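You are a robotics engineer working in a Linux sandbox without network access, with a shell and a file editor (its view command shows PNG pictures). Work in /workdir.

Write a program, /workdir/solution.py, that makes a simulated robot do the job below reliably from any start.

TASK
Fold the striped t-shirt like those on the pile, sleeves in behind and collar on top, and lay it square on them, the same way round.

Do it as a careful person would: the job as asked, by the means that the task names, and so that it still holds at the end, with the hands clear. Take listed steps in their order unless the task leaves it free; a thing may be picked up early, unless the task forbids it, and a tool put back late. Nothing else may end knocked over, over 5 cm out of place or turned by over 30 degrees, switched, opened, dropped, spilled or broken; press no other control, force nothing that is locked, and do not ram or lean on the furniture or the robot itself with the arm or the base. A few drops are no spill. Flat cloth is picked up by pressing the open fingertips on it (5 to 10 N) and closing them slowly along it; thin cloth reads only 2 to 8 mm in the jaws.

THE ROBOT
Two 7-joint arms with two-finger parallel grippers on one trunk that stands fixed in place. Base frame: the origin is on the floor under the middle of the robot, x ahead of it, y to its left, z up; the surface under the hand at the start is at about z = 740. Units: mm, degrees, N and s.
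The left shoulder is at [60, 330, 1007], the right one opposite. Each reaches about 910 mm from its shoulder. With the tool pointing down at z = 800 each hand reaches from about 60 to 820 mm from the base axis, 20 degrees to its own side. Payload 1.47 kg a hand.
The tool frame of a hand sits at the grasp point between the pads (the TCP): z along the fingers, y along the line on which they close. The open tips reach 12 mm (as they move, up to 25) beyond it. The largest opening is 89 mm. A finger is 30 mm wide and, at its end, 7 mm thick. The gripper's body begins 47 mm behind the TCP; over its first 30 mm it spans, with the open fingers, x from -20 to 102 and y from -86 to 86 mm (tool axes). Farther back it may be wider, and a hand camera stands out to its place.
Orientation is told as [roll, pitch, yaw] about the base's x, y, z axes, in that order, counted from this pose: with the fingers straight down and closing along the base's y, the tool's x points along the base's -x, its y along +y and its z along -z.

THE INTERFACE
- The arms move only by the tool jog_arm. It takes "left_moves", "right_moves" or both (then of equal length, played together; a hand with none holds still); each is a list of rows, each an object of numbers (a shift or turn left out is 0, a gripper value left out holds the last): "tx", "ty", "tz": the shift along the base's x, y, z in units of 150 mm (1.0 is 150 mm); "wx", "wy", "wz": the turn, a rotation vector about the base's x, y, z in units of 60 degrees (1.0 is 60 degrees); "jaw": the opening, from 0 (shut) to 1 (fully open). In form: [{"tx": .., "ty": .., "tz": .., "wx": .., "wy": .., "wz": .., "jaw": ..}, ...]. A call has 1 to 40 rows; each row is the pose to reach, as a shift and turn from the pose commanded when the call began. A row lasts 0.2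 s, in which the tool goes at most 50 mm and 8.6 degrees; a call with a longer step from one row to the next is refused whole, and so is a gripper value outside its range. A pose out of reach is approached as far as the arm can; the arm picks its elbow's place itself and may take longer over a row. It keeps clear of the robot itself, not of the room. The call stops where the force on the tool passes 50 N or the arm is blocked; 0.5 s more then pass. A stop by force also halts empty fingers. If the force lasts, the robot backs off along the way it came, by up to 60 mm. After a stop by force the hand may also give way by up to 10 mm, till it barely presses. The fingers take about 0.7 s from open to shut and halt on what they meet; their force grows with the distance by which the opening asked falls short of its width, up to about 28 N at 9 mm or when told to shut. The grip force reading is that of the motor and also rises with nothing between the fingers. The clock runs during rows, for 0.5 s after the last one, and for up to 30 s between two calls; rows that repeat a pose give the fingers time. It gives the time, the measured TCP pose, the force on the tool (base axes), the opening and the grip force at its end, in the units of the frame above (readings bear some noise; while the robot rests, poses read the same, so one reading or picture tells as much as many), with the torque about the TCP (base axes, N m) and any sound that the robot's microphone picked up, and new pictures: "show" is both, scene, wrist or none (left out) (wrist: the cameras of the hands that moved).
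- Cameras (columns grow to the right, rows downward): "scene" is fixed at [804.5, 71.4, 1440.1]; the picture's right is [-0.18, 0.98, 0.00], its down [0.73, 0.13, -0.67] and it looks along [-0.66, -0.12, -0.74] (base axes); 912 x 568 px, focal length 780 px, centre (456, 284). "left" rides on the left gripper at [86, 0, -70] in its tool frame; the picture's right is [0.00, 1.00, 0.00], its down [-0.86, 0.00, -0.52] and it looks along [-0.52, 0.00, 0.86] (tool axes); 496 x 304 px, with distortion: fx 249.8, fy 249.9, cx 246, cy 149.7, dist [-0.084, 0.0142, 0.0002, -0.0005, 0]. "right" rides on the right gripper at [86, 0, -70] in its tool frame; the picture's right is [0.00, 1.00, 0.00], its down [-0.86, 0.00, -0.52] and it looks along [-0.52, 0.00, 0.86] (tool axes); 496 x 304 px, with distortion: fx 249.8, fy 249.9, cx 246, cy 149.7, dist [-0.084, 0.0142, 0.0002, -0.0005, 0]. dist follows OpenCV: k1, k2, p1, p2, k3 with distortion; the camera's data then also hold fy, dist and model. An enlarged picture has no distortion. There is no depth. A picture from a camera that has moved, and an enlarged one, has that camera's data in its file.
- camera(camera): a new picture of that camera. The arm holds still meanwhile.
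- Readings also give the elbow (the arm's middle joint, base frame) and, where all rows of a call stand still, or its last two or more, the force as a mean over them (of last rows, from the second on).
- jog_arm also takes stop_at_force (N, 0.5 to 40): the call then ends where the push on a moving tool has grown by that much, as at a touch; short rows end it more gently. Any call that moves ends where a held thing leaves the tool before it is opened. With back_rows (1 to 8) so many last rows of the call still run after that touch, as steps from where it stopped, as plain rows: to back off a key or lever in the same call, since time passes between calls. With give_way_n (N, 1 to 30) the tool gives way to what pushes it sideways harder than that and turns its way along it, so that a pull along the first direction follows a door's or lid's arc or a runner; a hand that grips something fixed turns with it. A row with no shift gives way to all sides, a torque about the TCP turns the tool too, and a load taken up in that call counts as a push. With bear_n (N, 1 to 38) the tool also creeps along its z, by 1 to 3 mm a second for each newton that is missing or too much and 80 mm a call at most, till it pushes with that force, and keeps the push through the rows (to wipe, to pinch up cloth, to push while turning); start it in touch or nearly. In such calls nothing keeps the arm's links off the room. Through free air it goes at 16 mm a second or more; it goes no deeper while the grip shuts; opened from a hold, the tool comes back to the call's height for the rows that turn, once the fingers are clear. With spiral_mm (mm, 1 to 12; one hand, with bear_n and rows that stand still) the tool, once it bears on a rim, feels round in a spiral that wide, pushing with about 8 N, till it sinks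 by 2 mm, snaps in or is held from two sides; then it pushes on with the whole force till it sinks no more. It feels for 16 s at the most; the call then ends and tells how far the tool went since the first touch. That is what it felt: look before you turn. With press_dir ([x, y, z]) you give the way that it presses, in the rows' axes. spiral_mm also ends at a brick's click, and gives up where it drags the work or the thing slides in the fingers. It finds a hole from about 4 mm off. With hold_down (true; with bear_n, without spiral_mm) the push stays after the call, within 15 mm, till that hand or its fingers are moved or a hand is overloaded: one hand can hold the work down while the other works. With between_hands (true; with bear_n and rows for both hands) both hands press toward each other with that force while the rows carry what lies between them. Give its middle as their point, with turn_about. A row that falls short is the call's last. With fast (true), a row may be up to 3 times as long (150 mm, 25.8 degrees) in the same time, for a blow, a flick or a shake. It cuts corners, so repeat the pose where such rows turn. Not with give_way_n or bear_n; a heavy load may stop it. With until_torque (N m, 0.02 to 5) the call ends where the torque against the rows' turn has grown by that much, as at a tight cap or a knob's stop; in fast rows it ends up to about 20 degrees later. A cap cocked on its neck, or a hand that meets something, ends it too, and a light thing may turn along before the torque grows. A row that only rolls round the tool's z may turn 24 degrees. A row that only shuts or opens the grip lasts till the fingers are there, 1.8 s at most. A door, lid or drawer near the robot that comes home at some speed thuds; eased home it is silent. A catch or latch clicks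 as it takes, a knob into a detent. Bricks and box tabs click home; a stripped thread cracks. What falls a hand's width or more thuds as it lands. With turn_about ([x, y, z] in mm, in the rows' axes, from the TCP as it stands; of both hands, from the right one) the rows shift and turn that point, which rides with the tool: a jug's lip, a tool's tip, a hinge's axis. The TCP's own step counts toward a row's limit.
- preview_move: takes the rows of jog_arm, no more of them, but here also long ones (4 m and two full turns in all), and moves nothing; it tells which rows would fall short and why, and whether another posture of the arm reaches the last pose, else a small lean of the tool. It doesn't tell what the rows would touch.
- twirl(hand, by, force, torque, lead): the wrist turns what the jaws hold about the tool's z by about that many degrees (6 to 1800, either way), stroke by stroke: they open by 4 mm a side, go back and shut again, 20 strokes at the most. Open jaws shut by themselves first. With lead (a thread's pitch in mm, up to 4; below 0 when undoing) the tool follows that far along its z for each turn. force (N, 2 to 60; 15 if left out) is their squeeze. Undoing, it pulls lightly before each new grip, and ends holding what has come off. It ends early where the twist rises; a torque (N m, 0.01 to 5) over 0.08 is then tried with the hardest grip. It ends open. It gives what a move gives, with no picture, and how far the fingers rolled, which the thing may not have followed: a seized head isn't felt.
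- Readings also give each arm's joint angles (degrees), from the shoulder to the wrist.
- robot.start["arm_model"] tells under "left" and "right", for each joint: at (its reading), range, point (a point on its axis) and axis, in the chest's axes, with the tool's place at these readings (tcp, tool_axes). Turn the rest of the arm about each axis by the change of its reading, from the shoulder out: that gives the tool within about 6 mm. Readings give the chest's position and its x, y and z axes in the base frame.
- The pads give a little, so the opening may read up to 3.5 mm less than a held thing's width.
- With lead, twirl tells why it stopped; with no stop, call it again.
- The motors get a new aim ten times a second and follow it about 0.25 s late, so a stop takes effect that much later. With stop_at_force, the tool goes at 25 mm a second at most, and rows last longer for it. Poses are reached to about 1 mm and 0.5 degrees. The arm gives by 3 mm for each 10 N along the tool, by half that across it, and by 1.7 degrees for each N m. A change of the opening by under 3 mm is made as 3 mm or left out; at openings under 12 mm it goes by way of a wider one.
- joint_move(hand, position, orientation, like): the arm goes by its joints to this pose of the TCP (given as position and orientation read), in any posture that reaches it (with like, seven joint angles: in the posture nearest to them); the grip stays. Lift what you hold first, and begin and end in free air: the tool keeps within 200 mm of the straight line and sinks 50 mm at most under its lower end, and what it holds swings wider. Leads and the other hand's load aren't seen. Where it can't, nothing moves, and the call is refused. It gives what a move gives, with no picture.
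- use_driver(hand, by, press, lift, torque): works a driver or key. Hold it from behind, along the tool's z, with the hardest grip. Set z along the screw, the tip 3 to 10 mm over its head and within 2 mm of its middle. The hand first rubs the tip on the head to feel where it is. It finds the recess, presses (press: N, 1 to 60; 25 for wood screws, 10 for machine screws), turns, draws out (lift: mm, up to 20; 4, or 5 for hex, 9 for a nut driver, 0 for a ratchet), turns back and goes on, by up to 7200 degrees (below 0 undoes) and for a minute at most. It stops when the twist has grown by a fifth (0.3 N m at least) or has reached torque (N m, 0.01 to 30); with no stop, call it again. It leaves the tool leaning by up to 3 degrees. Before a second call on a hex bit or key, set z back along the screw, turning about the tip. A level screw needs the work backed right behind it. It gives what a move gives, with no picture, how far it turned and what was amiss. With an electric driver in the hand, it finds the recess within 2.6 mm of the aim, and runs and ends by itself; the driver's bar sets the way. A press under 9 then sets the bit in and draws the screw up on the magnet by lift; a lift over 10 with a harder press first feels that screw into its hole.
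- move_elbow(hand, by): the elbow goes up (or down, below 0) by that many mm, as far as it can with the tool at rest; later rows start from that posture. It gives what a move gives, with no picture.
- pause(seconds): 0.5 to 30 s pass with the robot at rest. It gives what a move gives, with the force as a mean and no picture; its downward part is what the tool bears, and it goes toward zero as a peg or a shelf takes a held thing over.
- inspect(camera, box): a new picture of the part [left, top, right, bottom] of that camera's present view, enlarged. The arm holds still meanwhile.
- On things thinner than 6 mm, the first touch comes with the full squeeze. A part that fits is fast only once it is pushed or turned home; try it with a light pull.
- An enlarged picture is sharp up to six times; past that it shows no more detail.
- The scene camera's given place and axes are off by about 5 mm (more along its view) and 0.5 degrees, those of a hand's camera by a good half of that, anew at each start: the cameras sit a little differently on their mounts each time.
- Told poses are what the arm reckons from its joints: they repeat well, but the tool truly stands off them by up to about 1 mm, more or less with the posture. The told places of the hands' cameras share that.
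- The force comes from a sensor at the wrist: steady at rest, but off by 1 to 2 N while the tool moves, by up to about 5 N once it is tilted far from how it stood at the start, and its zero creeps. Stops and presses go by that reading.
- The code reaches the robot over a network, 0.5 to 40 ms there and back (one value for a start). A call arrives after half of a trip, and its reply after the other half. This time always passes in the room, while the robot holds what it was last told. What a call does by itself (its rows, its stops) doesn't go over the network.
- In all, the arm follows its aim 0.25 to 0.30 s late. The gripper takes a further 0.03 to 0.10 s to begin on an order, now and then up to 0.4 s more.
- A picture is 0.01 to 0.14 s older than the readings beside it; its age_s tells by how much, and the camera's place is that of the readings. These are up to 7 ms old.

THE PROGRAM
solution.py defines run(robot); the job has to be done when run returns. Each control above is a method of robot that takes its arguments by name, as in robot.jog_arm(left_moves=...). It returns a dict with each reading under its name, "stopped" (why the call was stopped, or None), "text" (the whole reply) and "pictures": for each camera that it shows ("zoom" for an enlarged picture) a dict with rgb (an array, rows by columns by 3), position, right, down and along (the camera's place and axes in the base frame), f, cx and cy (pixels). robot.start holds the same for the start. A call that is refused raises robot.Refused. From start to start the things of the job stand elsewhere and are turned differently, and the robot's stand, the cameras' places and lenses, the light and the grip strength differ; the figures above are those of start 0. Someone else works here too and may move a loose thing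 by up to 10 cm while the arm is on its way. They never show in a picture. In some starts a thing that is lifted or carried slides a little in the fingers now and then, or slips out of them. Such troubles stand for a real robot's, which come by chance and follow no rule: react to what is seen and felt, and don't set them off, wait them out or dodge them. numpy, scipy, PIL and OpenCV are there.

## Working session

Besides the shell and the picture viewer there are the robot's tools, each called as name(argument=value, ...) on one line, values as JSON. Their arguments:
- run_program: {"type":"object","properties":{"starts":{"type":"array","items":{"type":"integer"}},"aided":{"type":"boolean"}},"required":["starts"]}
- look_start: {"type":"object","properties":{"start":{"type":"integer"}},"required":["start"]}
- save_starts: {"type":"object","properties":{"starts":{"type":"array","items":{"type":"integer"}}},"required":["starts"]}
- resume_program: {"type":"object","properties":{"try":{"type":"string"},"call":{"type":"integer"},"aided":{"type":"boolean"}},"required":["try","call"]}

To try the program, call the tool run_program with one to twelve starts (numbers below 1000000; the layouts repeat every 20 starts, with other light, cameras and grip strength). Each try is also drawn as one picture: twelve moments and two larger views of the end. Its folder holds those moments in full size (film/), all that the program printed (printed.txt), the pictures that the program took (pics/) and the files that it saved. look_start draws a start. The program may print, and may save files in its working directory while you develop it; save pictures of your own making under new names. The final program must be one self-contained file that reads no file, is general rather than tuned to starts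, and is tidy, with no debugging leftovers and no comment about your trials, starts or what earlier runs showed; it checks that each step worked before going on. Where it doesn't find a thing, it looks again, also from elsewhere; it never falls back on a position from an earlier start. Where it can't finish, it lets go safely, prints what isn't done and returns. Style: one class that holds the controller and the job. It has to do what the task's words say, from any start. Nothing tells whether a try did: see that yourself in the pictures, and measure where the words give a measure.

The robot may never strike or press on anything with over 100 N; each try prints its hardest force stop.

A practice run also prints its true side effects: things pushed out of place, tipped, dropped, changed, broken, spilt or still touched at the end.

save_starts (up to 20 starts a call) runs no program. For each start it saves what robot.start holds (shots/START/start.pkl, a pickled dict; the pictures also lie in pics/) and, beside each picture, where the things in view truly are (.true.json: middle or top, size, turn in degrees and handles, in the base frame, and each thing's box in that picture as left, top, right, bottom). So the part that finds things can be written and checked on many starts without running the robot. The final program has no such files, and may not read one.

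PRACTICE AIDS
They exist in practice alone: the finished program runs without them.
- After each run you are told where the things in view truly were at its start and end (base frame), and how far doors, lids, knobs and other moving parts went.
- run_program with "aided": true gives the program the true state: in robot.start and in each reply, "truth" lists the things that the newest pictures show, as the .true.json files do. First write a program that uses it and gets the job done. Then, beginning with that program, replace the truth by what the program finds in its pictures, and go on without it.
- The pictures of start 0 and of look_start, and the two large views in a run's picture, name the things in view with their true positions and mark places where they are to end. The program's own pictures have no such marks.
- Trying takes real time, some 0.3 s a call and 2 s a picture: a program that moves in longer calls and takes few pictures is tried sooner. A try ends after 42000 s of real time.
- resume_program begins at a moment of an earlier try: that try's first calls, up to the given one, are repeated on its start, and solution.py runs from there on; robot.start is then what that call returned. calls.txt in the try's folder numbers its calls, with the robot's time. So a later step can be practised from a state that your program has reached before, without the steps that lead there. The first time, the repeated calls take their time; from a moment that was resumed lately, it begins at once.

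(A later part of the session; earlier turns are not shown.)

View /workdir/dev/m0.png

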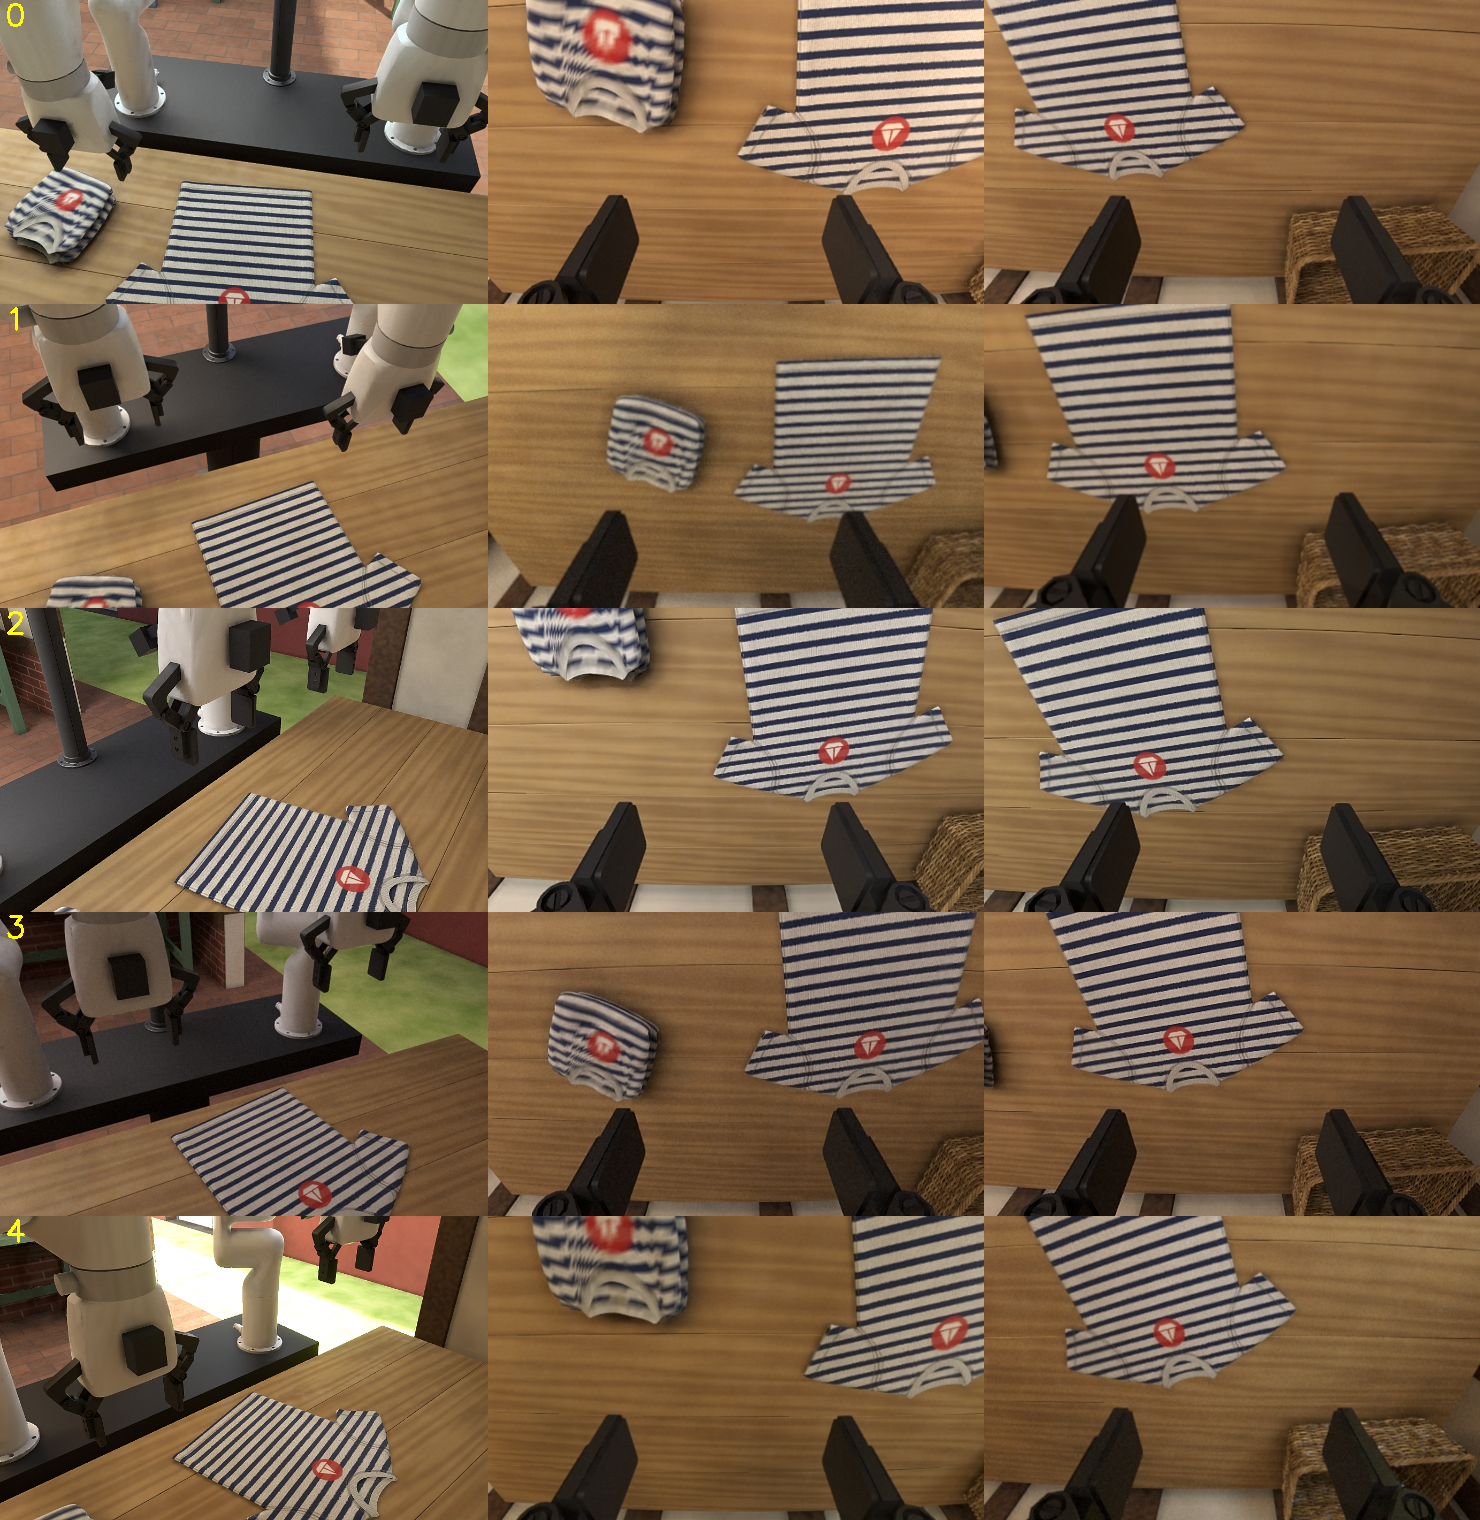

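View /workdir/dev/m1.png

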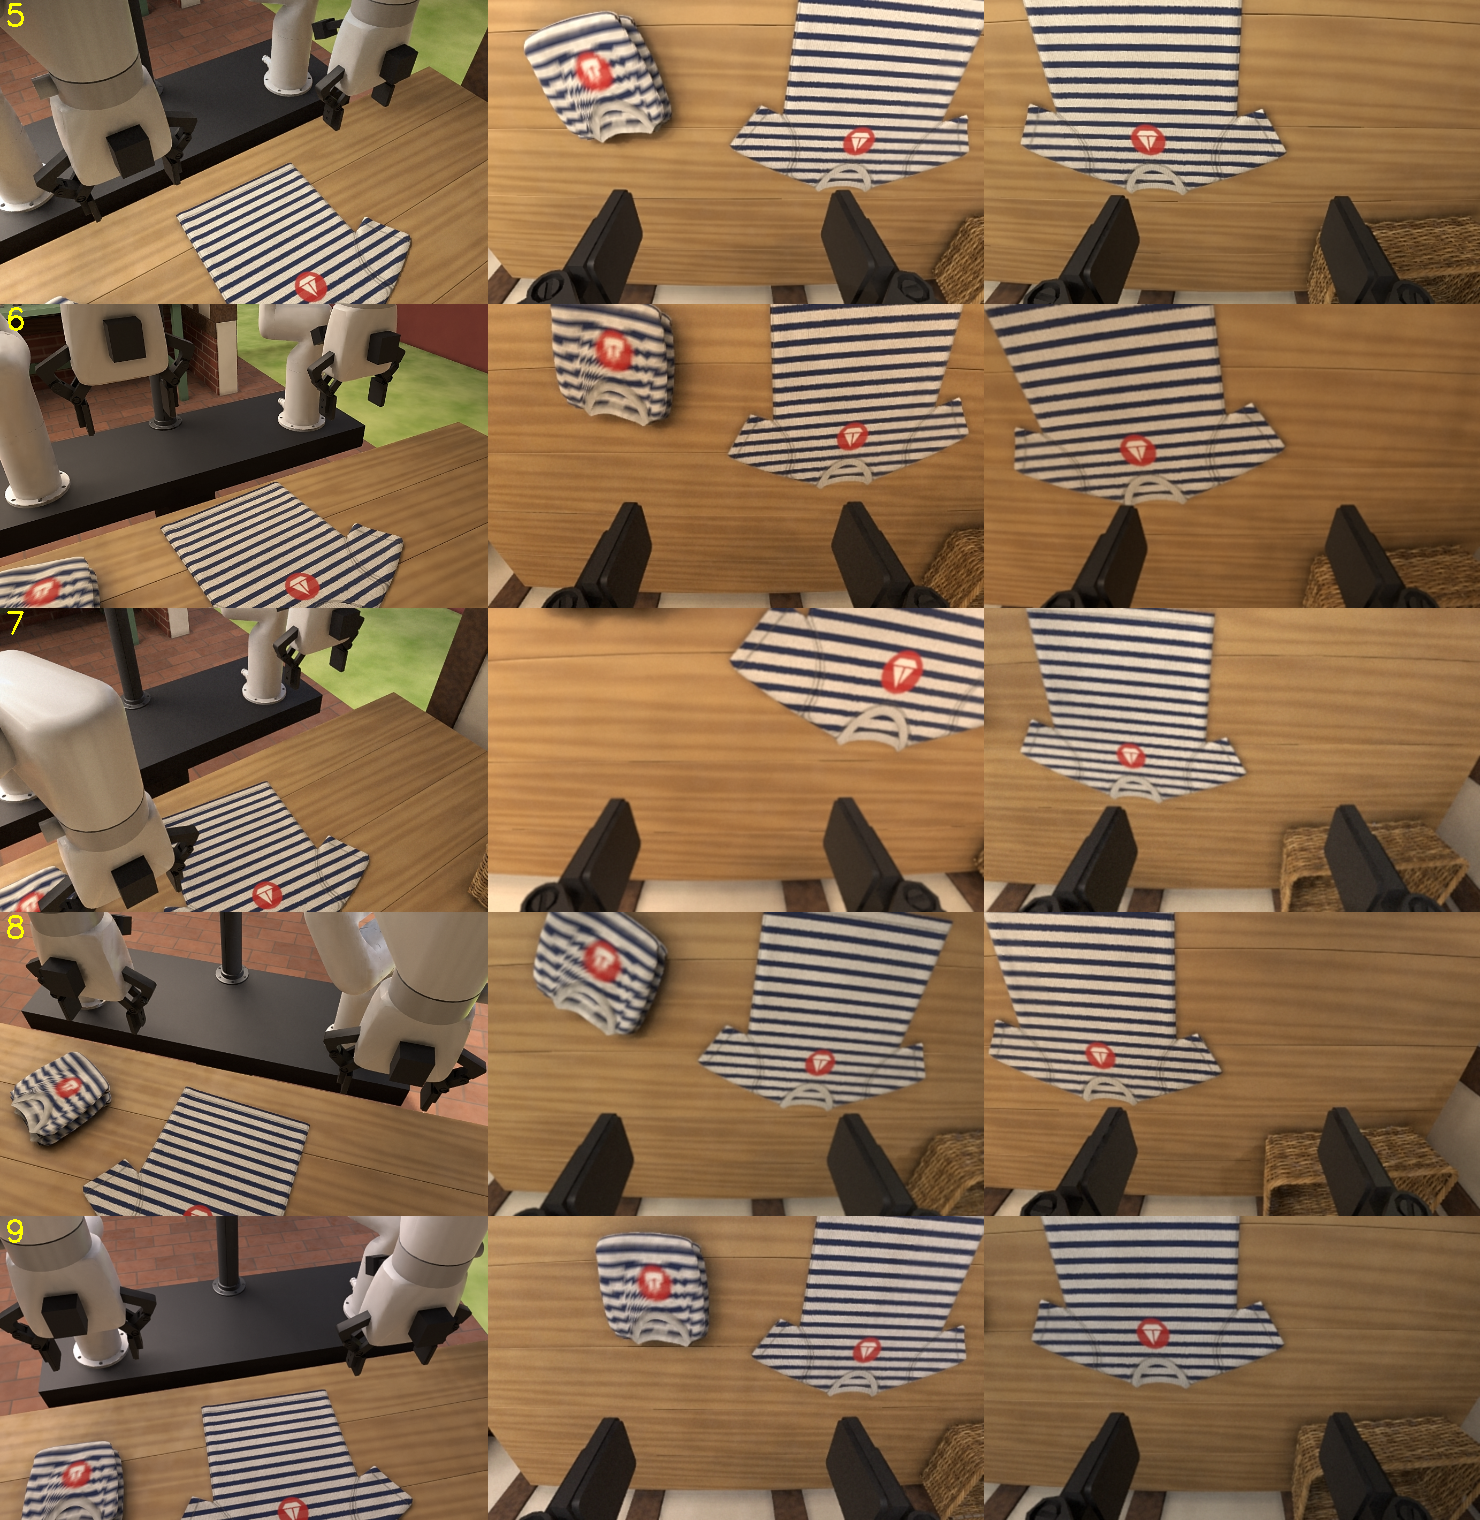

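View /workdir/dev/m2.png

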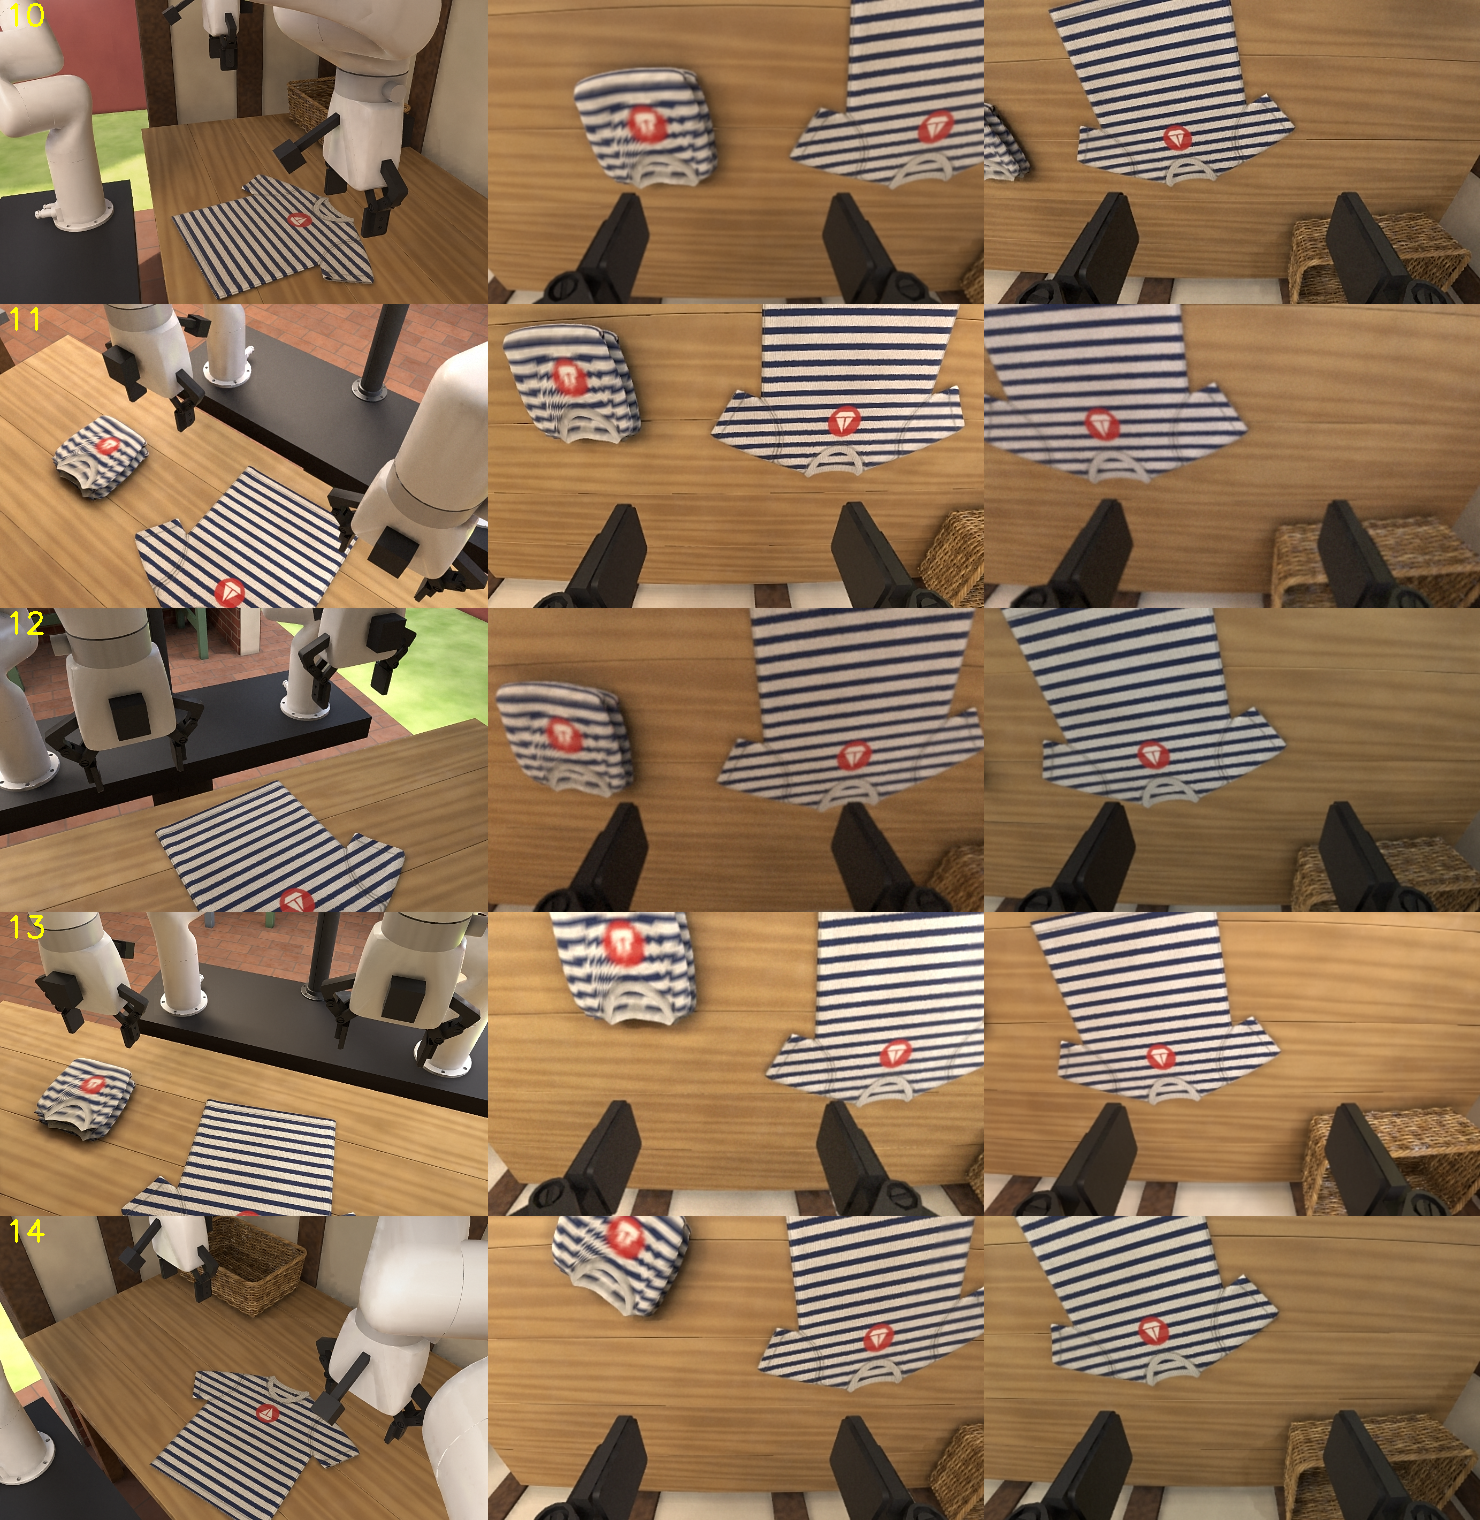

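View /workdir/dev/m3.png

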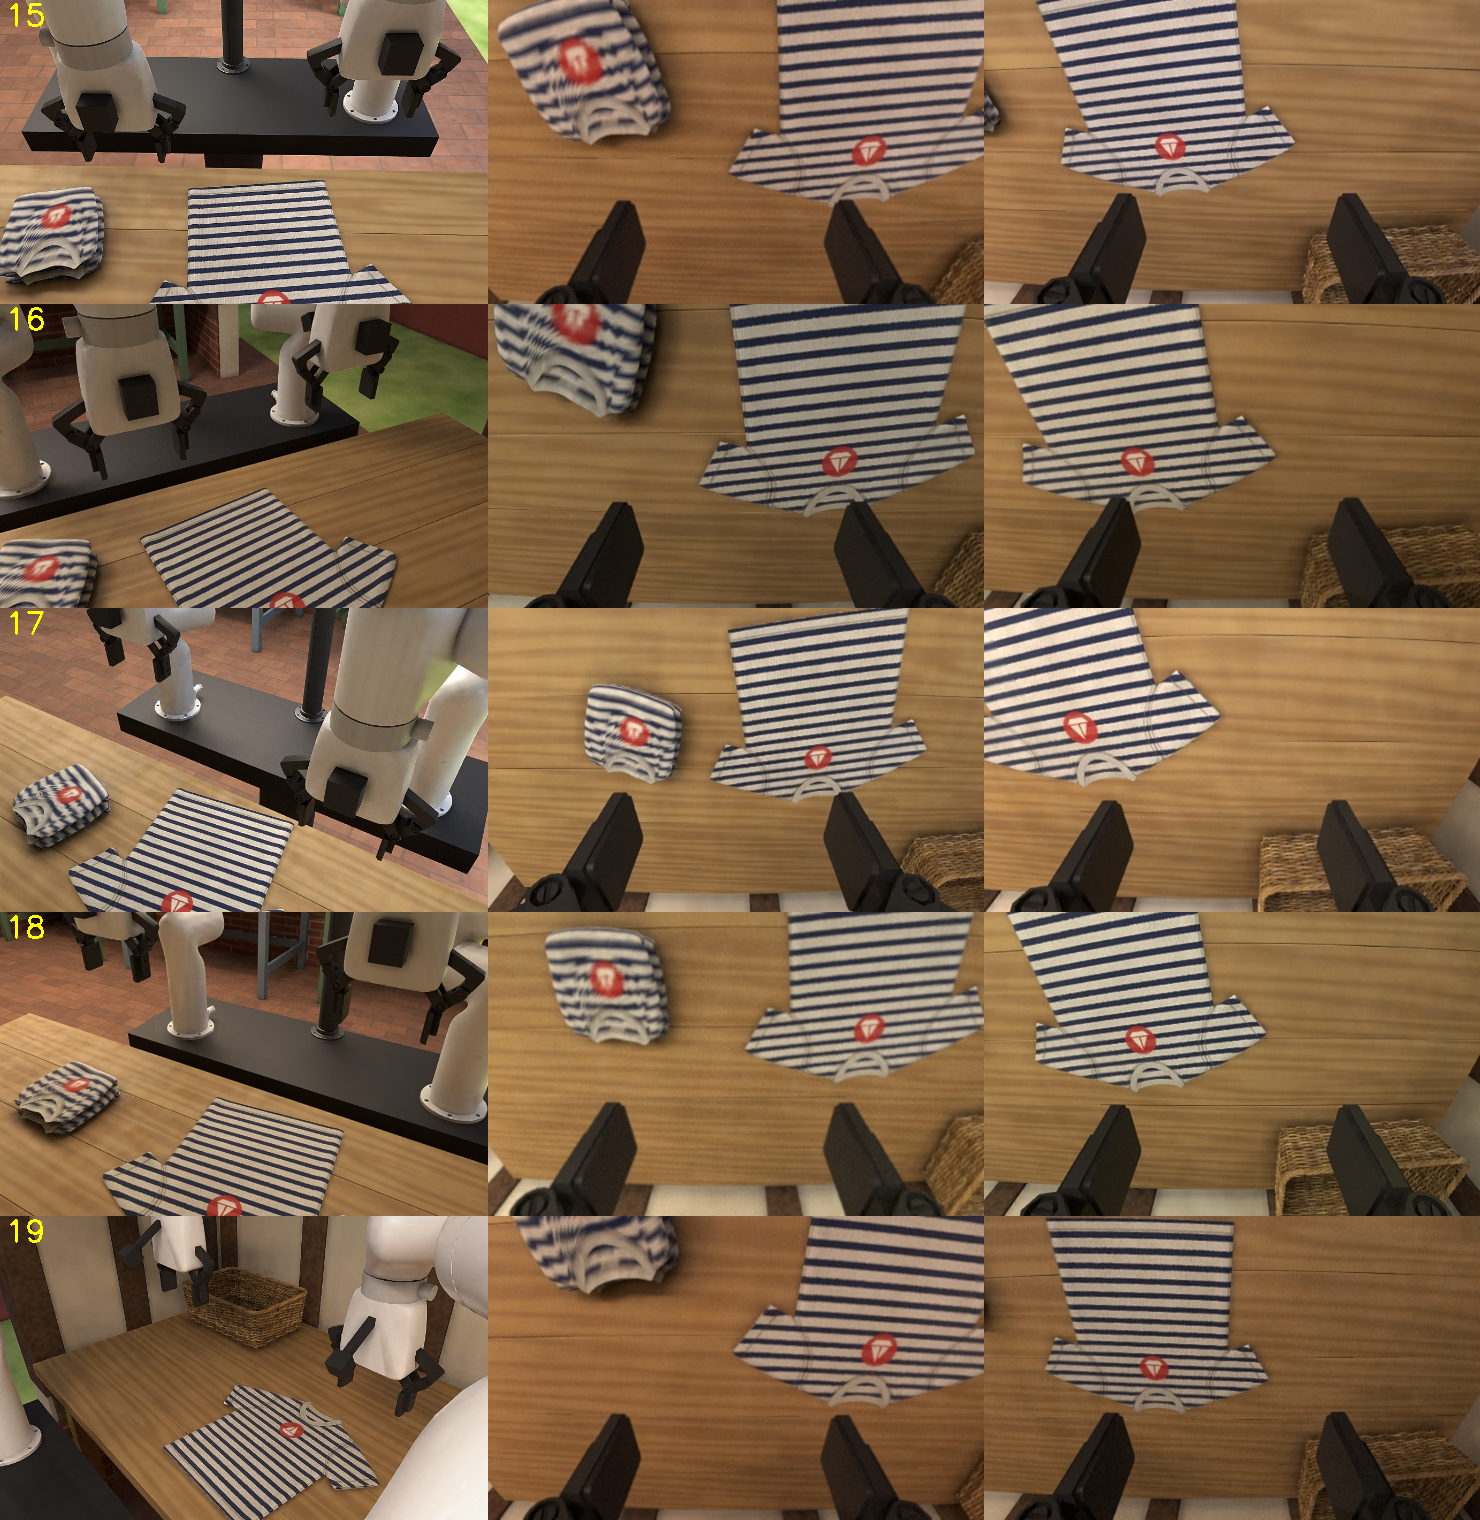

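```bash
cd /workdir && python3 - <<'E'
import json,pickle,numpy as np
for i in range(20):
    th={}
    for c in ['scene','left','right']:
        for t in json.load(open(f'shots/{i}/pics/000_{c}.true.json'))['things']:
            th[(t['name'],tuple(t['centre']) if 'centre' in t else str(t))]=t
    d=pickle.load(open(f'shots/{i}/start.pkl','rb'))
    print(i,'L',d['left_position'],'R',d['right_position'],'cam',d['pictures']['scene']['position'],d['pictures']['scene']['f'])
    for t in th.values():
        if t['name']=='striped t-shirt':
            c=np.array(t['own_corners']);hem=(c[0]+c[1])/2;n=np.array(t['neck'])
            print('   shirt',t['centre'],'hem',hem,'neck',n,'len %.0f w %.0f span %.0f ang %.1f'%(np.linalg.norm(n-hem),np.linalg.norm(c[0]-c[1]),np.linalg.norm(c[2]-c[3]),np.degrees(np.arctan2(*(n-hem)[1::-1]))))
        else: print('  ',{k:v for k,v in t.items() if k not in('box','tilt')})
E
```

```text
0 L [419.4, 195.5, 1060.5] R [454.4, -218.1, 974.0] cam [ 804.5   71.4 1440.1] 780.3
   shirt [461.0, -4.0, 742.0] hem [279.5 -22.  743. ] neck [621.  11. 742.] len 343 w 269 span 418 ang 5.5
   {'name': 'folded striped t-shirt', 'centre': [414.0, -357.0, 770.0], 'size': [163.0, 178.0, 20.0], 'yaw': -104.0, 'foot_top_z': [760.0, 780.0]}
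   {'name': 'folded striped t-shirt', 'centre': [422.0, -363.0, 750.0], 'size': [163.0, 178.0, 20.0], 'yaw': -107.0, 'foot_top_z': [738.0, 762.0]}
1 L [456.8, 73.2, 1023.6] R [381.7, -262.4, 1082.9] cam [ 762.  -219.1 1475.2] 780.3
   shirt [544.0, -54.0, 742.0] hem [361.5 -63.5 743. ] neck [704. -45. 742.] len 343 w 269 span 419 ang 3.1
   {'name': 'folded striped t-shirt', 'centre': [512.0, -404.0, 770.0], 'size': [163.0, 178.0, 20.0], 'yaw': -109.0, 'foot_top_z': [760.0, 780.0]}
   {'name': 'folded striped t-shirt', 'centre': [520.0, -410.0, 750.0], 'size': [163.0, 178.0, 20.0], 'yaw': -111.0, 'foot_top_z': [738.0, 762.0]}
2 L [430.2, 170.1, 1012.5] R [442.8, -134.5, 1042.0] cam [ 703.7 -442.7 1261.9] 780.3
   shirt [500.0, 29.0, 742.0] hem [321.  -2. 743.] neck [659.  56. 742.] len 343 w 270 span 418 ang 9.7
   {'name': 'folded striped t-shirt', 'centre': [350.0, -336.0, 770.0], 'size': [163.0, 178.0, 20.0], 'yaw': -90.0, 'foot_top_z': [760.0, 780.0]}
   {'name': 'folded striped t-shirt', 'centre': [358.0, -333.0, 750.0], 'size': [163.0, 178.0, 20.0], 'yaw': -92.0, 'foot_top_z': [738.0, 762.0]}
3 L [433.1, 162.1, 1063.8] R [436.6, -151.8, 1036.1] cam [ 873.9 -210.8 1298.8] 780.3
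   shirt [474.0, 64.0, 742.0] hem [295.   32.5 743. ] neck [633.  92. 742.] len 343 w 269 span 418 ang 10.0
   {'name': 'folded striped t-shirt', 'centre': [538.0, -367.0, 770.0], 'size': [163.0, 178.0, 20.0], 'yaw': -116.0, 'foot_top_z': [760.0, 780.0]}
   {'name': 'folded striped t-shirt', 'centre': [546.0, -370.0, 750.0], 'size': [163.0, 178.0, 20.0], 'yaw': -119.0, 'foot_top_z': [738.0, 762.0]}
4 L [420.2, 194.2, 1065.5] R [461.2, -220.4, 989.9] cam [ 831.9 -373.1 1278. ] 780.3
   shirt [445.0, 73.0, 742.0] hem [270.  25. 743.] neck [601. 116. 742.] len 343 w 270 span 418 ang 15.4
   {'name': 'folded striped t-shirt', 'centre': [397.0, -356.0, 770.0], 'size': [163.0, 178.0, 20.0], 'yaw': -95.0, 'foot_top_z': [760.0, 780.0]}
   {'name': 'folded striped t-shirt', 'centre': [405.0, -358.0, 750.0], 'size': [163.0, 178.0, 20.0], 'yaw': -98.0, 'foot_top_z': [738.0, 762.0]}
5 L [437.7, 149.1, 1008.0] R [422.2, -188.5, 1029.5] cam [ 741.3 -238.4 1402.9] 780.3
   shirt [472.0, 24.0, 742.0] hem [290.   29.5 743. ] neck [632.  19. 742.] len 342 w 269 span 417 ang -1.8
   {'name': 'folded striped t-shirt', 'centre': [434.0, -376.0, 770.0], 'size': [163.0, 178.0, 20.0], 'yaw': -78.0, 'foot_top_z': [760.0, 780.0]}
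   {'name': 'folded striped t-shirt', 'centre': [442.0, -365.0, 750.0], 'size': [163.0, 178.0, 20.0], 'yaw': -81.0, 'foot_top_z': [738.0, 762.0]}
6 L [435.7, 155.9, 988.9] R [426.6, -180.6, 1047.7] cam [ 880.3 -257.8 1262. ] 780.3
   shirt [467.0, 12.0, 742.0] hem [285.5  -6.  743. ] neck [627.  27. 742.] len 343 w 269 span 418 ang 5.5
   {'name': 'folded striped t-shirt', 'centre': [404.0, -352.0, 770.0], 'size': [163.0, 178.0, 20.0], 'yaw': -102.0, 'foot_top_z': [760.0, 780.0]}
   {'name': 'folded striped t-shirt', 'centre': [413.0, -358.0, 750.0], 'size': [163.0, 178.0, 20.0], 'yaw': -104.0, 'foot_top_z': [738.0, 762.0]}
7 L [437.5, 153.0, 1067.0] R [603.1, -244.0, 982.9] cam [ 871.7 -269.6 1437.8] 780.3
   shirt [520.0, -23.0, 742.0] hem [339.   -1.5 743. ] neck [679. -42. 742.] len 342 w 269 span 418 ang -6.8
   {'name': 'folded striped t-shirt', 'centre': [420.0, -390.0, 770.0], 'size': [163.0, 178.0, 20.0], 'yaw': -88.0, 'foot_top_z': [760.0, 780.0]}
   {'name': 'folded striped t-shirt', 'centre': [428.0, -387.0, 750.0], 'size': [163.0, 178.0, 20.0], 'yaw': -91.0, 'foot_top_z': [738.0, 762.0]}
8 L [408.4, 344.2, 1046.6] R [389.7, -38.8, 1056.2] cam [ 734.6  250.7 1468.5] 780.3
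   shirt [469.0, 123.0, 742.0] hem [288.5 138.5 743. ] neck [630. 109. 742.] len 343 w 270 span 419 ang -4.9
   {'name': 'folded striped t-shirt', 'centre': [370.0, -228.0, 770.0], 'size': [163.0, 178.0, 20.0], 'yaw': -122.0, 'foot_top_z': [760.0, 780.0]}
   {'name': 'folded striped t-shirt', 'centre': [378.0, -228.0, 750.0], 'size': [163.0, 178.0, 20.0], 'yaw': -125.0, 'foot_top_z': [738.0, 762.0]}
9 L [444.0, 130.6, 1045.6] R [391.7, -246.5, 1083.0] cam [ 760.7 -134.4 1465.2] 780.3
   shirt [457.0, 6.0, 742.0] hem [275.   10.5 743. ] neck [617.   2. 742.] len 342 w 269 span 418 ang -1.4
   {'name': 'folded striped t-shirt', 'centre': [411.0, -368.0, 770.0], 'size': [163.0, 178.0, 20.0], 'yaw': -92.0, 'foot_top_z': [760.0, 780.0]}
   {'name': 'folded striped t-shirt', 'centre': [419.0, -368.0, 750.0], 'size': [163.0, 178.0, 20.0], 'yaw': -95.0, 'foot_top_z': [738.0, 762.0]}
10 L [371.3, 276.4, 1082.4] R [448.8, -115.7, 978.2] cam [ 193.  -510.8 1281.9] 780.3
   shirt [445.0, 166.0, 742.0] hem [266. 135. 743.] neck [604. 193. 742.] len 343 w 270 span 418 ang 9.7
   {'name': 'folded striped t-shirt', 'centre': [512.0, -229.0, 770.0], 'size': [163.0, 178.0, 20.0], 'yaw': -85.0, 'foot_top_z': [760.0, 780.0]}
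   {'name': 'folded striped t-shirt', 'centre': [521.0, -222.0, 750.0], 'size': [163.0, 178.0, 20.0], 'yaw': -87.0, 'foot_top_z': [738.0, 762.0]}
11 L [450.2, 231.8, 1007.9] R [444.0, -131.9, 1040.8] cam [ 713.4  227.3 1466.8] 780.3
   shirt [453.0, 42.0, 742.0] hem [270.5  37.5 743. ] neck [613.  47. 742.] len 343 w 269 span 418 ang 1.6
   {'name': 'folded striped t-shirt', 'centre': [453.0, -364.0, 770.0], 'size': [163.0, 178.0, 20.0], 'yaw': -90.0, 'foot_top_z': [760.0, 780.0]}
   {'name': 'folded striped t-shirt', 'centre': [461.0, -361.0, 750.0], 'size': [163.0, 178.0, 20.0], 'yaw': -93.0, 'foot_top_z': [738.0, 762.0]}
12 L [428.8, 174.0, 1024.9] R [443.7, -131.4, 994.4] cam [ 851.9 -156.6 1327. ] 780.3
   shirt [487.0, 41.0, 742.0] hem [306.5  13.  743. ] neck [646.  65. 742.] len 343 w 269 span 419 ang 8.7
   {'name': 'folded striped t-shirt', 'centre': [517.0, -367.0, 770.0], 'size': [163.0, 178.0, 20.0], 'yaw': -97.0, 'foot_top_z': [760.0, 780.0]}
   {'name': 'folded striped t-shirt', 'centre': [525.0, -370.0, 750.0], 'size': [163.0, 178.0, 20.0], 'yaw': -99.0, 'foot_top_z': [738.0, 762.0]}
13 L [438.1, 148.9, 1067.0] R [475.8, -242.4, 1013.2] cam [ 838.9  105.6 1407.4] 753.4
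   shirt [519.0, 15.0, 742.0] hem [338.   -7.5 743. ] neck [678.  36. 742.] len 343 w 269 span 418 ang 7.3
   {'name': 'folded striped t-shirt', 'centre': [437.0, -376.0, 770.0], 'size': [163.0, 178.0, 20.0], 'yaw': -90.0, 'foot_top_z': [760.0, 780.0]}
   {'name': 'folded striped t-shirt', 'centre': [445.0, -374.0, 750.0], 'size': [163.0, 178.0, 20.0], 'yaw': -92.0, 'foot_top_z': [738.0, 762.0]}
14 L [422.3, 189.7, 1077.3] R [423.5, -187.4, 1060.1] cam [  73.5 -335.8 1500.2] 780.3
   shirt [448.0, 45.0, 742.0] hem [271.5   4.  743. ] neck [605.  82. 742.] len 343 w 269 span 418 ang 13.2
   {'name': 'folded striped t-shirt', 'centre': [366.0, -347.0, 770.0], 'size': [163.0, 178.0, 20.0], 'yaw': -125.0, 'foot_top_z': [760.0, 780.0]}
   {'name': 'folded striped t-shirt', 'centre': [374.0, -346.0, 750.0], 'size': [163.0, 178.0, 20.0], 'yaw': -127.0, 'foot_top_z': [738.0, 762.0]}
15 L [418.8, 197.0, 1046.0] R [448.1, -116.9, 987.7] cam [ 828.3   50.1 1389.4] 780.3
   shirt [487.0, 82.0, 742.0] hem [306.5  62.  743. ] neck [648.  99. 742.] len 344 w 270 span 418 ang 6.2
   {'name': 'folded striped t-shirt', 'centre': [433.0, -292.0, 770.0], 'size': [163.0, 178.0, 20.0], 'yaw': -79.0, 'foot_top_z': [760.0, 780.0]}
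   {'name': 'folded striped t-shirt', 'centre': [441.0, -281.0, 750.0], 'size': [163.0, 178.0, 20.0], 'yaw': -82.0, 'foot_top_z': [738.0, 762.0]}
16 L [431.4, 167.2, 1002.7] R [443.0, -134.5, 986.4] cam [ 875.5 -201.5 1271.3] 780.3
   shirt [496.0, 12.0, 742.0] hem [316.  -10.5 743. ] neck [656.  33. 742.] len 343 w 269 span 418 ang 7.3
   {'name': 'folded striped t-shirt', 'centre': [379.0, -311.0, 770.0], 'size': [163.0, 178.0, 20.0], 'yaw': -115.0, 'foot_top_z': [760.0, 780.0]}
   {'name': 'folded striped t-shirt', 'centre': [387.0, -314.0, 750.0], 'size': [163.0, 178.0, 20.0], 'yaw': -118.0, 'foot_top_z': [738.0, 762.0]}
17 L [467.2, 259.2, 1015.2] R [369.2, -130.6, 1077.0] cam [ 803.6  317.  1397.2] 780.3
   shirt [474.0, 22.0, 742.0] hem [293.5  -6.  743. ] neck [633.  46. 742.] len 343 w 269 span 418 ang 8.7
   {'name': 'folded striped t-shirt', 'centre': [482.0, -309.0, 770.0], 'size': [163.0, 178.0, 20.0], 'yaw': -108.0, 'foot_top_z': [760.0, 780.0]}
   {'name': 'folded striped t-shirt', 'centre': [490.0, -315.0, 750.0], 'size': [163.0, 178.0, 20.0], 'yaw': -111.0, 'foot_top_z': [738.0, 762.0]}
18 L [407.5, 219.8, 1059.7] R [430.5, -171.5, 1061.6] cam [ 863.4  304.6 1282.4] 780.3
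   shirt [450.0, 54.0, 742.0] hem [270.   30.5 743. ] neck [610.  74. 742.] len 343 w 269 span 418 ang 7.3
   {'name': 'folded striped t-shirt', 'centre': [444.0, -358.0, 770.0], 'size': [163.0, 178.0, 20.0], 'yaw': -93.0, 'foot_top_z': [760.0, 780.0]}
   {'name': 'folded striped t-shirt', 'centre': [452.0, -358.0, 750.0], 'size': [163.0, 178.0, 20.0], 'yaw': -95.0, 'foot_top_z': [738.0, 762.0]}
19 L [379.3, 97.7, 1067.9] R [457.2, -254.7, 993.7] cam [  -8.6 -500.2 1339.3] 780.3
   shirt [470.0, -37.0, 742.0] hem [288.  -27.5 743. ] neck [630. -45. 742.] len 342 w 269 span 418 ang -2.9
   {'name': 'folded striped t-shirt', 'centre': [354.0, -413.0, 770.0], 'size': [163.0, 178.0, 20.0], 'yaw': -80.0, 'foot_top_z': [760.0, 780.0]}
   {'name': 'folded striped t-shirt', 'centre': [363.0, -402.0, 750.0], 'size': [163.0, 178.0, 20.0], 'yaw': -82.0, 'foot_top_z': [738.0, 762.0]}
```

```bash
cd /workdir && cat > dev/lib.py <<'E'
import time
import numpy as np, cv2
from scipy.spatial.transform import Rotation as Rot, Slerp
R0=Rot.from_matrix(np.diag([-1.,1.,-1.]))
H=('left','right')
def ori(yaw=0,pitch=0,roll=0):
    """yaw about base z; pitch/roll about the hand's own (yawed) y/x axes"""
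    return Rot.from_euler('xyz',[roll,pitch,yaw],degrees=True)
class C:
    def __init__(s,robot):
        s.r=robot; s.last=robot.start; s.p={}; s.q={}; s.jaw={}; s.n=0
        s.sync(); s.t0=time.time()
        for h in H: s.jaw[h]=min(1,s.last[h+'_finger_gap']/89) if s.last[h+'_finger_gap']>9 else 0.
    def sync(s,hands=H):
        for h in hands:
            s.p[h]=np.array(s.last[h+'_position'],float)
            s.q[h]=Rot.from_euler('xyz',s.last[h+'_orientation'],degrees=True)
    def log(s,tag):
        l=s.last
        print('%-10s t=%.1f real=%.0f stop=%s'%(tag,l['t'],time.time()-s.t0,l['stopped']))
        for h in H: print('     ',h[0],l[h+'_position'],l[h+'_orientation'],'F',l[h+'_wrist_force'],'gap',l[h+'_finger_gap'],l[h+'_gripper_force'])
    def play(s,paths,tag='',**kw):
        """paths: hand -> list of (pos, rot, jaw)"""
        n=len(next(iter(paths.values())))
        for a in range(0,n,40):
            args={}
            for h,path in paths.items():
                rows=[]
                for p,q,j in path[a:a+40]:
                    d=(np.array(p)-s.p[h])/150; w=np.degrees((q*s.q[h].inv()).as_rotvec())/60
                    row=dict(tx=d[0],ty=d[1],tz=d[2],wx=w[0],wy=w[1],wz=w[2])
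                    if j is not None: row['jaw']=j; s.jaw[h]=j
                    rows.append({k:float(v) for k,v in row.items()})
                args[h+'_moves']=rows
            s.last=s.r.jog_arm(**args,**kw)
            for h,path in paths.items():
                s.p[h]=np.array(path[a:a+40][-1][0],float); s.q[h]=path[a:a+40][-1][1]
            if s.last['stopped'] or 'bear_n' in kw:
                s.sync(paths.keys())
            if s.last['stopped']: break
        s.log(tag); return s.last
    def lines(s,ways,step=40,turn=8,minrows=1):
        """ways: list of dict hand -> (pos, rot, jaw), optional 'step','rows'"""
        hands=[h for h in H if any(h in w for w in ways)]
        cur={h:(s.p[h],s.q[h],s.jaw[h]) for h in hands}; out={h:[] for h in hands}
        for w in ways:
            tgt={}
            for h in hands:
                t=tuple(w.get(h,()))+(None,None,None)
                tgt[h]=tuple(cur[h][i] if t[i] is None else t[i] for i in range(3))
            n=w.get('rows',minrows)
            for h in hands:
                n=max(n,np.linalg.norm(np.array(tgt[h][0])-cur[h][0])/w.get('step',step),np.degrees((tgt[h][1]*cur[h][1].inv()).magnitude())/turn)
            n=int(np.ceil(n-1e-6))
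            for h in hands:
                dq=(tgt[h][1]*cur[h][1].inv()).as_rotvec()
                for i in range(1,n+1):
                    f=i/n
                    out[h].append((cur[h][0]+f*(np.array(tgt[h][0])-cur[h][0]),Rot.from_rotvec(dq*f)*cur[h][1],None if tgt[h][2]==cur[h][2] else cur[h][2]+f*(tgt[h][2]-cur[h][2])))
                cur[h]=(np.array(tgt[h][0],float),tgt[h][1],tgt[h][2])
        return out
    def go(s,*ways,tag='go',step=40,**kw):
        return s.play(s.lines(ways,step),tag,**kw)
    def zoom(s,cam,box=None):
        if box is None: box=[0,0,912,568] if cam=='scene' else [0,0,496,304]
        r=s.r.inspect(camera=cam,box=box); print('zoom',cam,r['pictures']['zoom']['rgb'].shape,'real=%.0f'%(time.time()-s.t0))
        if 'truth' in r: print([ {k:v for k,v in t.items() if k!='box'} for t in r['truth'] if t['name']=='striped t-shirt'] if isinstance(r['truth'],list) else r['truth'])
        return r['pictures']['zoom']
E
cat > dev/mk.sh <<'E'
#!/bin/bash
cat /workdir/dev/lib.py /workdir/dev/$1 > /workdir/solution.py
E
chmod +x dev/mk.sh
cat > dev/e1.py <<'E'
def run(robot):
    c=C(robot)
    print(robot.start.get('truth'))
    c.go(dict(left=([400,200,1100],ori(),1),right=([400,-330,1000],ori(),1)))
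    z=c.zoom('left'); print({k:v for k,v in z.items() if k!='rgb'})
    c.zoom('right'); 
    # table touch at several openings
    for j in (1,.6,.3,0):
        c.go(dict(left=([400,300,772],ori(),j)),dict(rows=2))
        r=c.go(dict(left=([400,300,745],)),step=2,stop_at_force=3,tag='touch %.1f'%j)
        print(r['text'])
    c.go(dict(left=([400,300,850],ori(),1)))
E
dev/mk.sh e1.py
```

```text
(no output)
```

run_program(starts=[0], aided=true)

```text
start 0: the program ran to its end; ended at 17 s after 12 calls; force stops 0; side effects: none; picture: runs/003_start0/film.png
truly, at the start (base frame, mm): striped t-shirt middle [461.0, -4.0, 742.0], its own corners (two of the hem, then the upper outer ends) [[267.0, 112.0, 742.0], [292.0, -156.0, 744.0], [568.0, -204.0, 743.0], [528.0, 212.0, 743.0]], the middle of its top edge [621.0, 11.0, 742.0], 100% lying open; folded striped t-shirt middle [414.0, -357.0, 770.0], turned -104.0 degrees; folded striped t-shirt middle [422.0, -363.0, 750.0], turned -107.0 degrees
truly, at the end (base frame, mm): striped t-shirt middle [461.0, -4.0, 742.0], its own corners (two of the hem, then the upper outer ends) [[267.0, 112.0, 742.0], [292.0, -156.0, 744.0], [568.0, -204.0, 743.0], [528.0, 212.0, 743.0]], the middle of its top edge [621.0, 11.0, 742.0], 100% lying open; folded striped t-shirt middle [414.0, -357.0, 770.0], turned -104.0 degrees; folded striped t-shirt middle [422.0, -363.0, 750.0], turned -107.0 degrees
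tion: [0.0, 0.0, 0.0]
left_wrist_force: [0.1, -0.1, 0.6]
left_moment: [0.01, 0.02, 0.01]
left_finger_gap: 26.9
left_gripper_force: 0.1
left_joint angles: [12.9, 1.8, -7.8, 155.6, 0.5, 22.6, -175.4]
left_elbow: [121.0, 323.2, 1298.1]
right_position: [399.9, -330.2, 1000.2]
right_orientation: [0.0, 0.0, 0.0]
right_wrist_force: [-0.1, 0.2, -0.1]
right_moment: [-0.02, -0.02, 0.0]
right_finger_gap: 89.0
right_gripper_force: 0.0
right_joint angles: [61.4, -43.5, -47.5, 134.8, -31.1, 79.5, -150.8]
right_elbow: [10.1, -503.0, 1244.0]
left joints allow a turn about the tool's z of: [0.0, -350.0]
chest position: [0.1, 0.0, 1007.0]
chest axes: [[1.0, 0.0, 0.0], [0.0, 1.0, 0.0], [0.0, 0.0, 1.0]]
stopped in row 5 (left hand): the force on the tool changed by as much as was asked; the commanded pose now lies on the row's line, as far along as the tool got
go         t=14.0 real=39 stop=None
      l [399.6, 300.7, 772.1] [0.0, 0.0, 0.0] F [0.0, -0.1, -0.1] gap 0.0 22.6
      r [400.0, -330.2, 1000.2] [0.0, 0.0, 0.0] F [-0.1, 0.0, 0.1] gap 89.0 0.1
touch 0.0  t=15.7 real=43 stop=stopped in row 6 (left hand): the force on the tool changed by as much as was asked; the commanded pose now lies on the row's line, as far along as the tool got
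      l [400.0, 300.6, 764.5] [0.0, 0.0, 0.0] F [0.4, -0.4, 0.6] gap 0.0 23.2
      r [399.9, -330.2, 1000.2] [0.0, 0.0, 0.0] F [0.0, 0.1, 0.0] gap 89.0 0.1
t: 15.7
left_position: [400.0, 300.6, 764.5]
left_orientation: [0.0, 0.0, 0.0]
left_wrist_force: [0.4, -0.4, 0.6]
left_moment: [0.05, 0.07, 0.0]
left_finger_gap: 0.0
left_gripper_force: 23.2
left_joint angles: [12.9, 2.0, -7.8, 155.5, 0.6, 22.5, -175.5]
left_elbow: [121.8, 323.0, 1298.1]
right_position: [399.9, -330.2, 1000.2]
right_orientation: [0.0, 0.0, 0.0]
right_wrist_force: [0.0, 0.1, 0.0]
right_moment: [-0.01, -0.01, 0.0]
right_finger_gap: 89.0
right_gripper_force: 0.1
right_joint angles: [61.4, -43.5, -47.5, 134.8, -31.1, 79.5, -150.8]
right_elbow: [10.1, -503.0, 1244.0]
left joints allow a turn about the tool's z of: [0.0, -350.0]
chest position: [0.1, 0.0, 1007.0]
chest axes: [[1.0, 0.0, 0.0], [0.0, 1.0, 0.0], [0.0, 0.0, 1.0]]
stopped in row 6 (left hand): the force on the tool changed by as much as was asked; the commanded pose now lies on the row's line, as far along as the tool got
go         t=16.8 real=46 stop=None
      l [399.4, 299.7, 849.9] [0.0, -0.1, 0.0] F [0.0, 0.0, 0.1] gap 89.0 0.1
      r [399.9, -330.1, 1000.3] [0.0, 0.0, 0.0] F [-0.3, 0.2, 0.2] gap 89.0 0.1
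```

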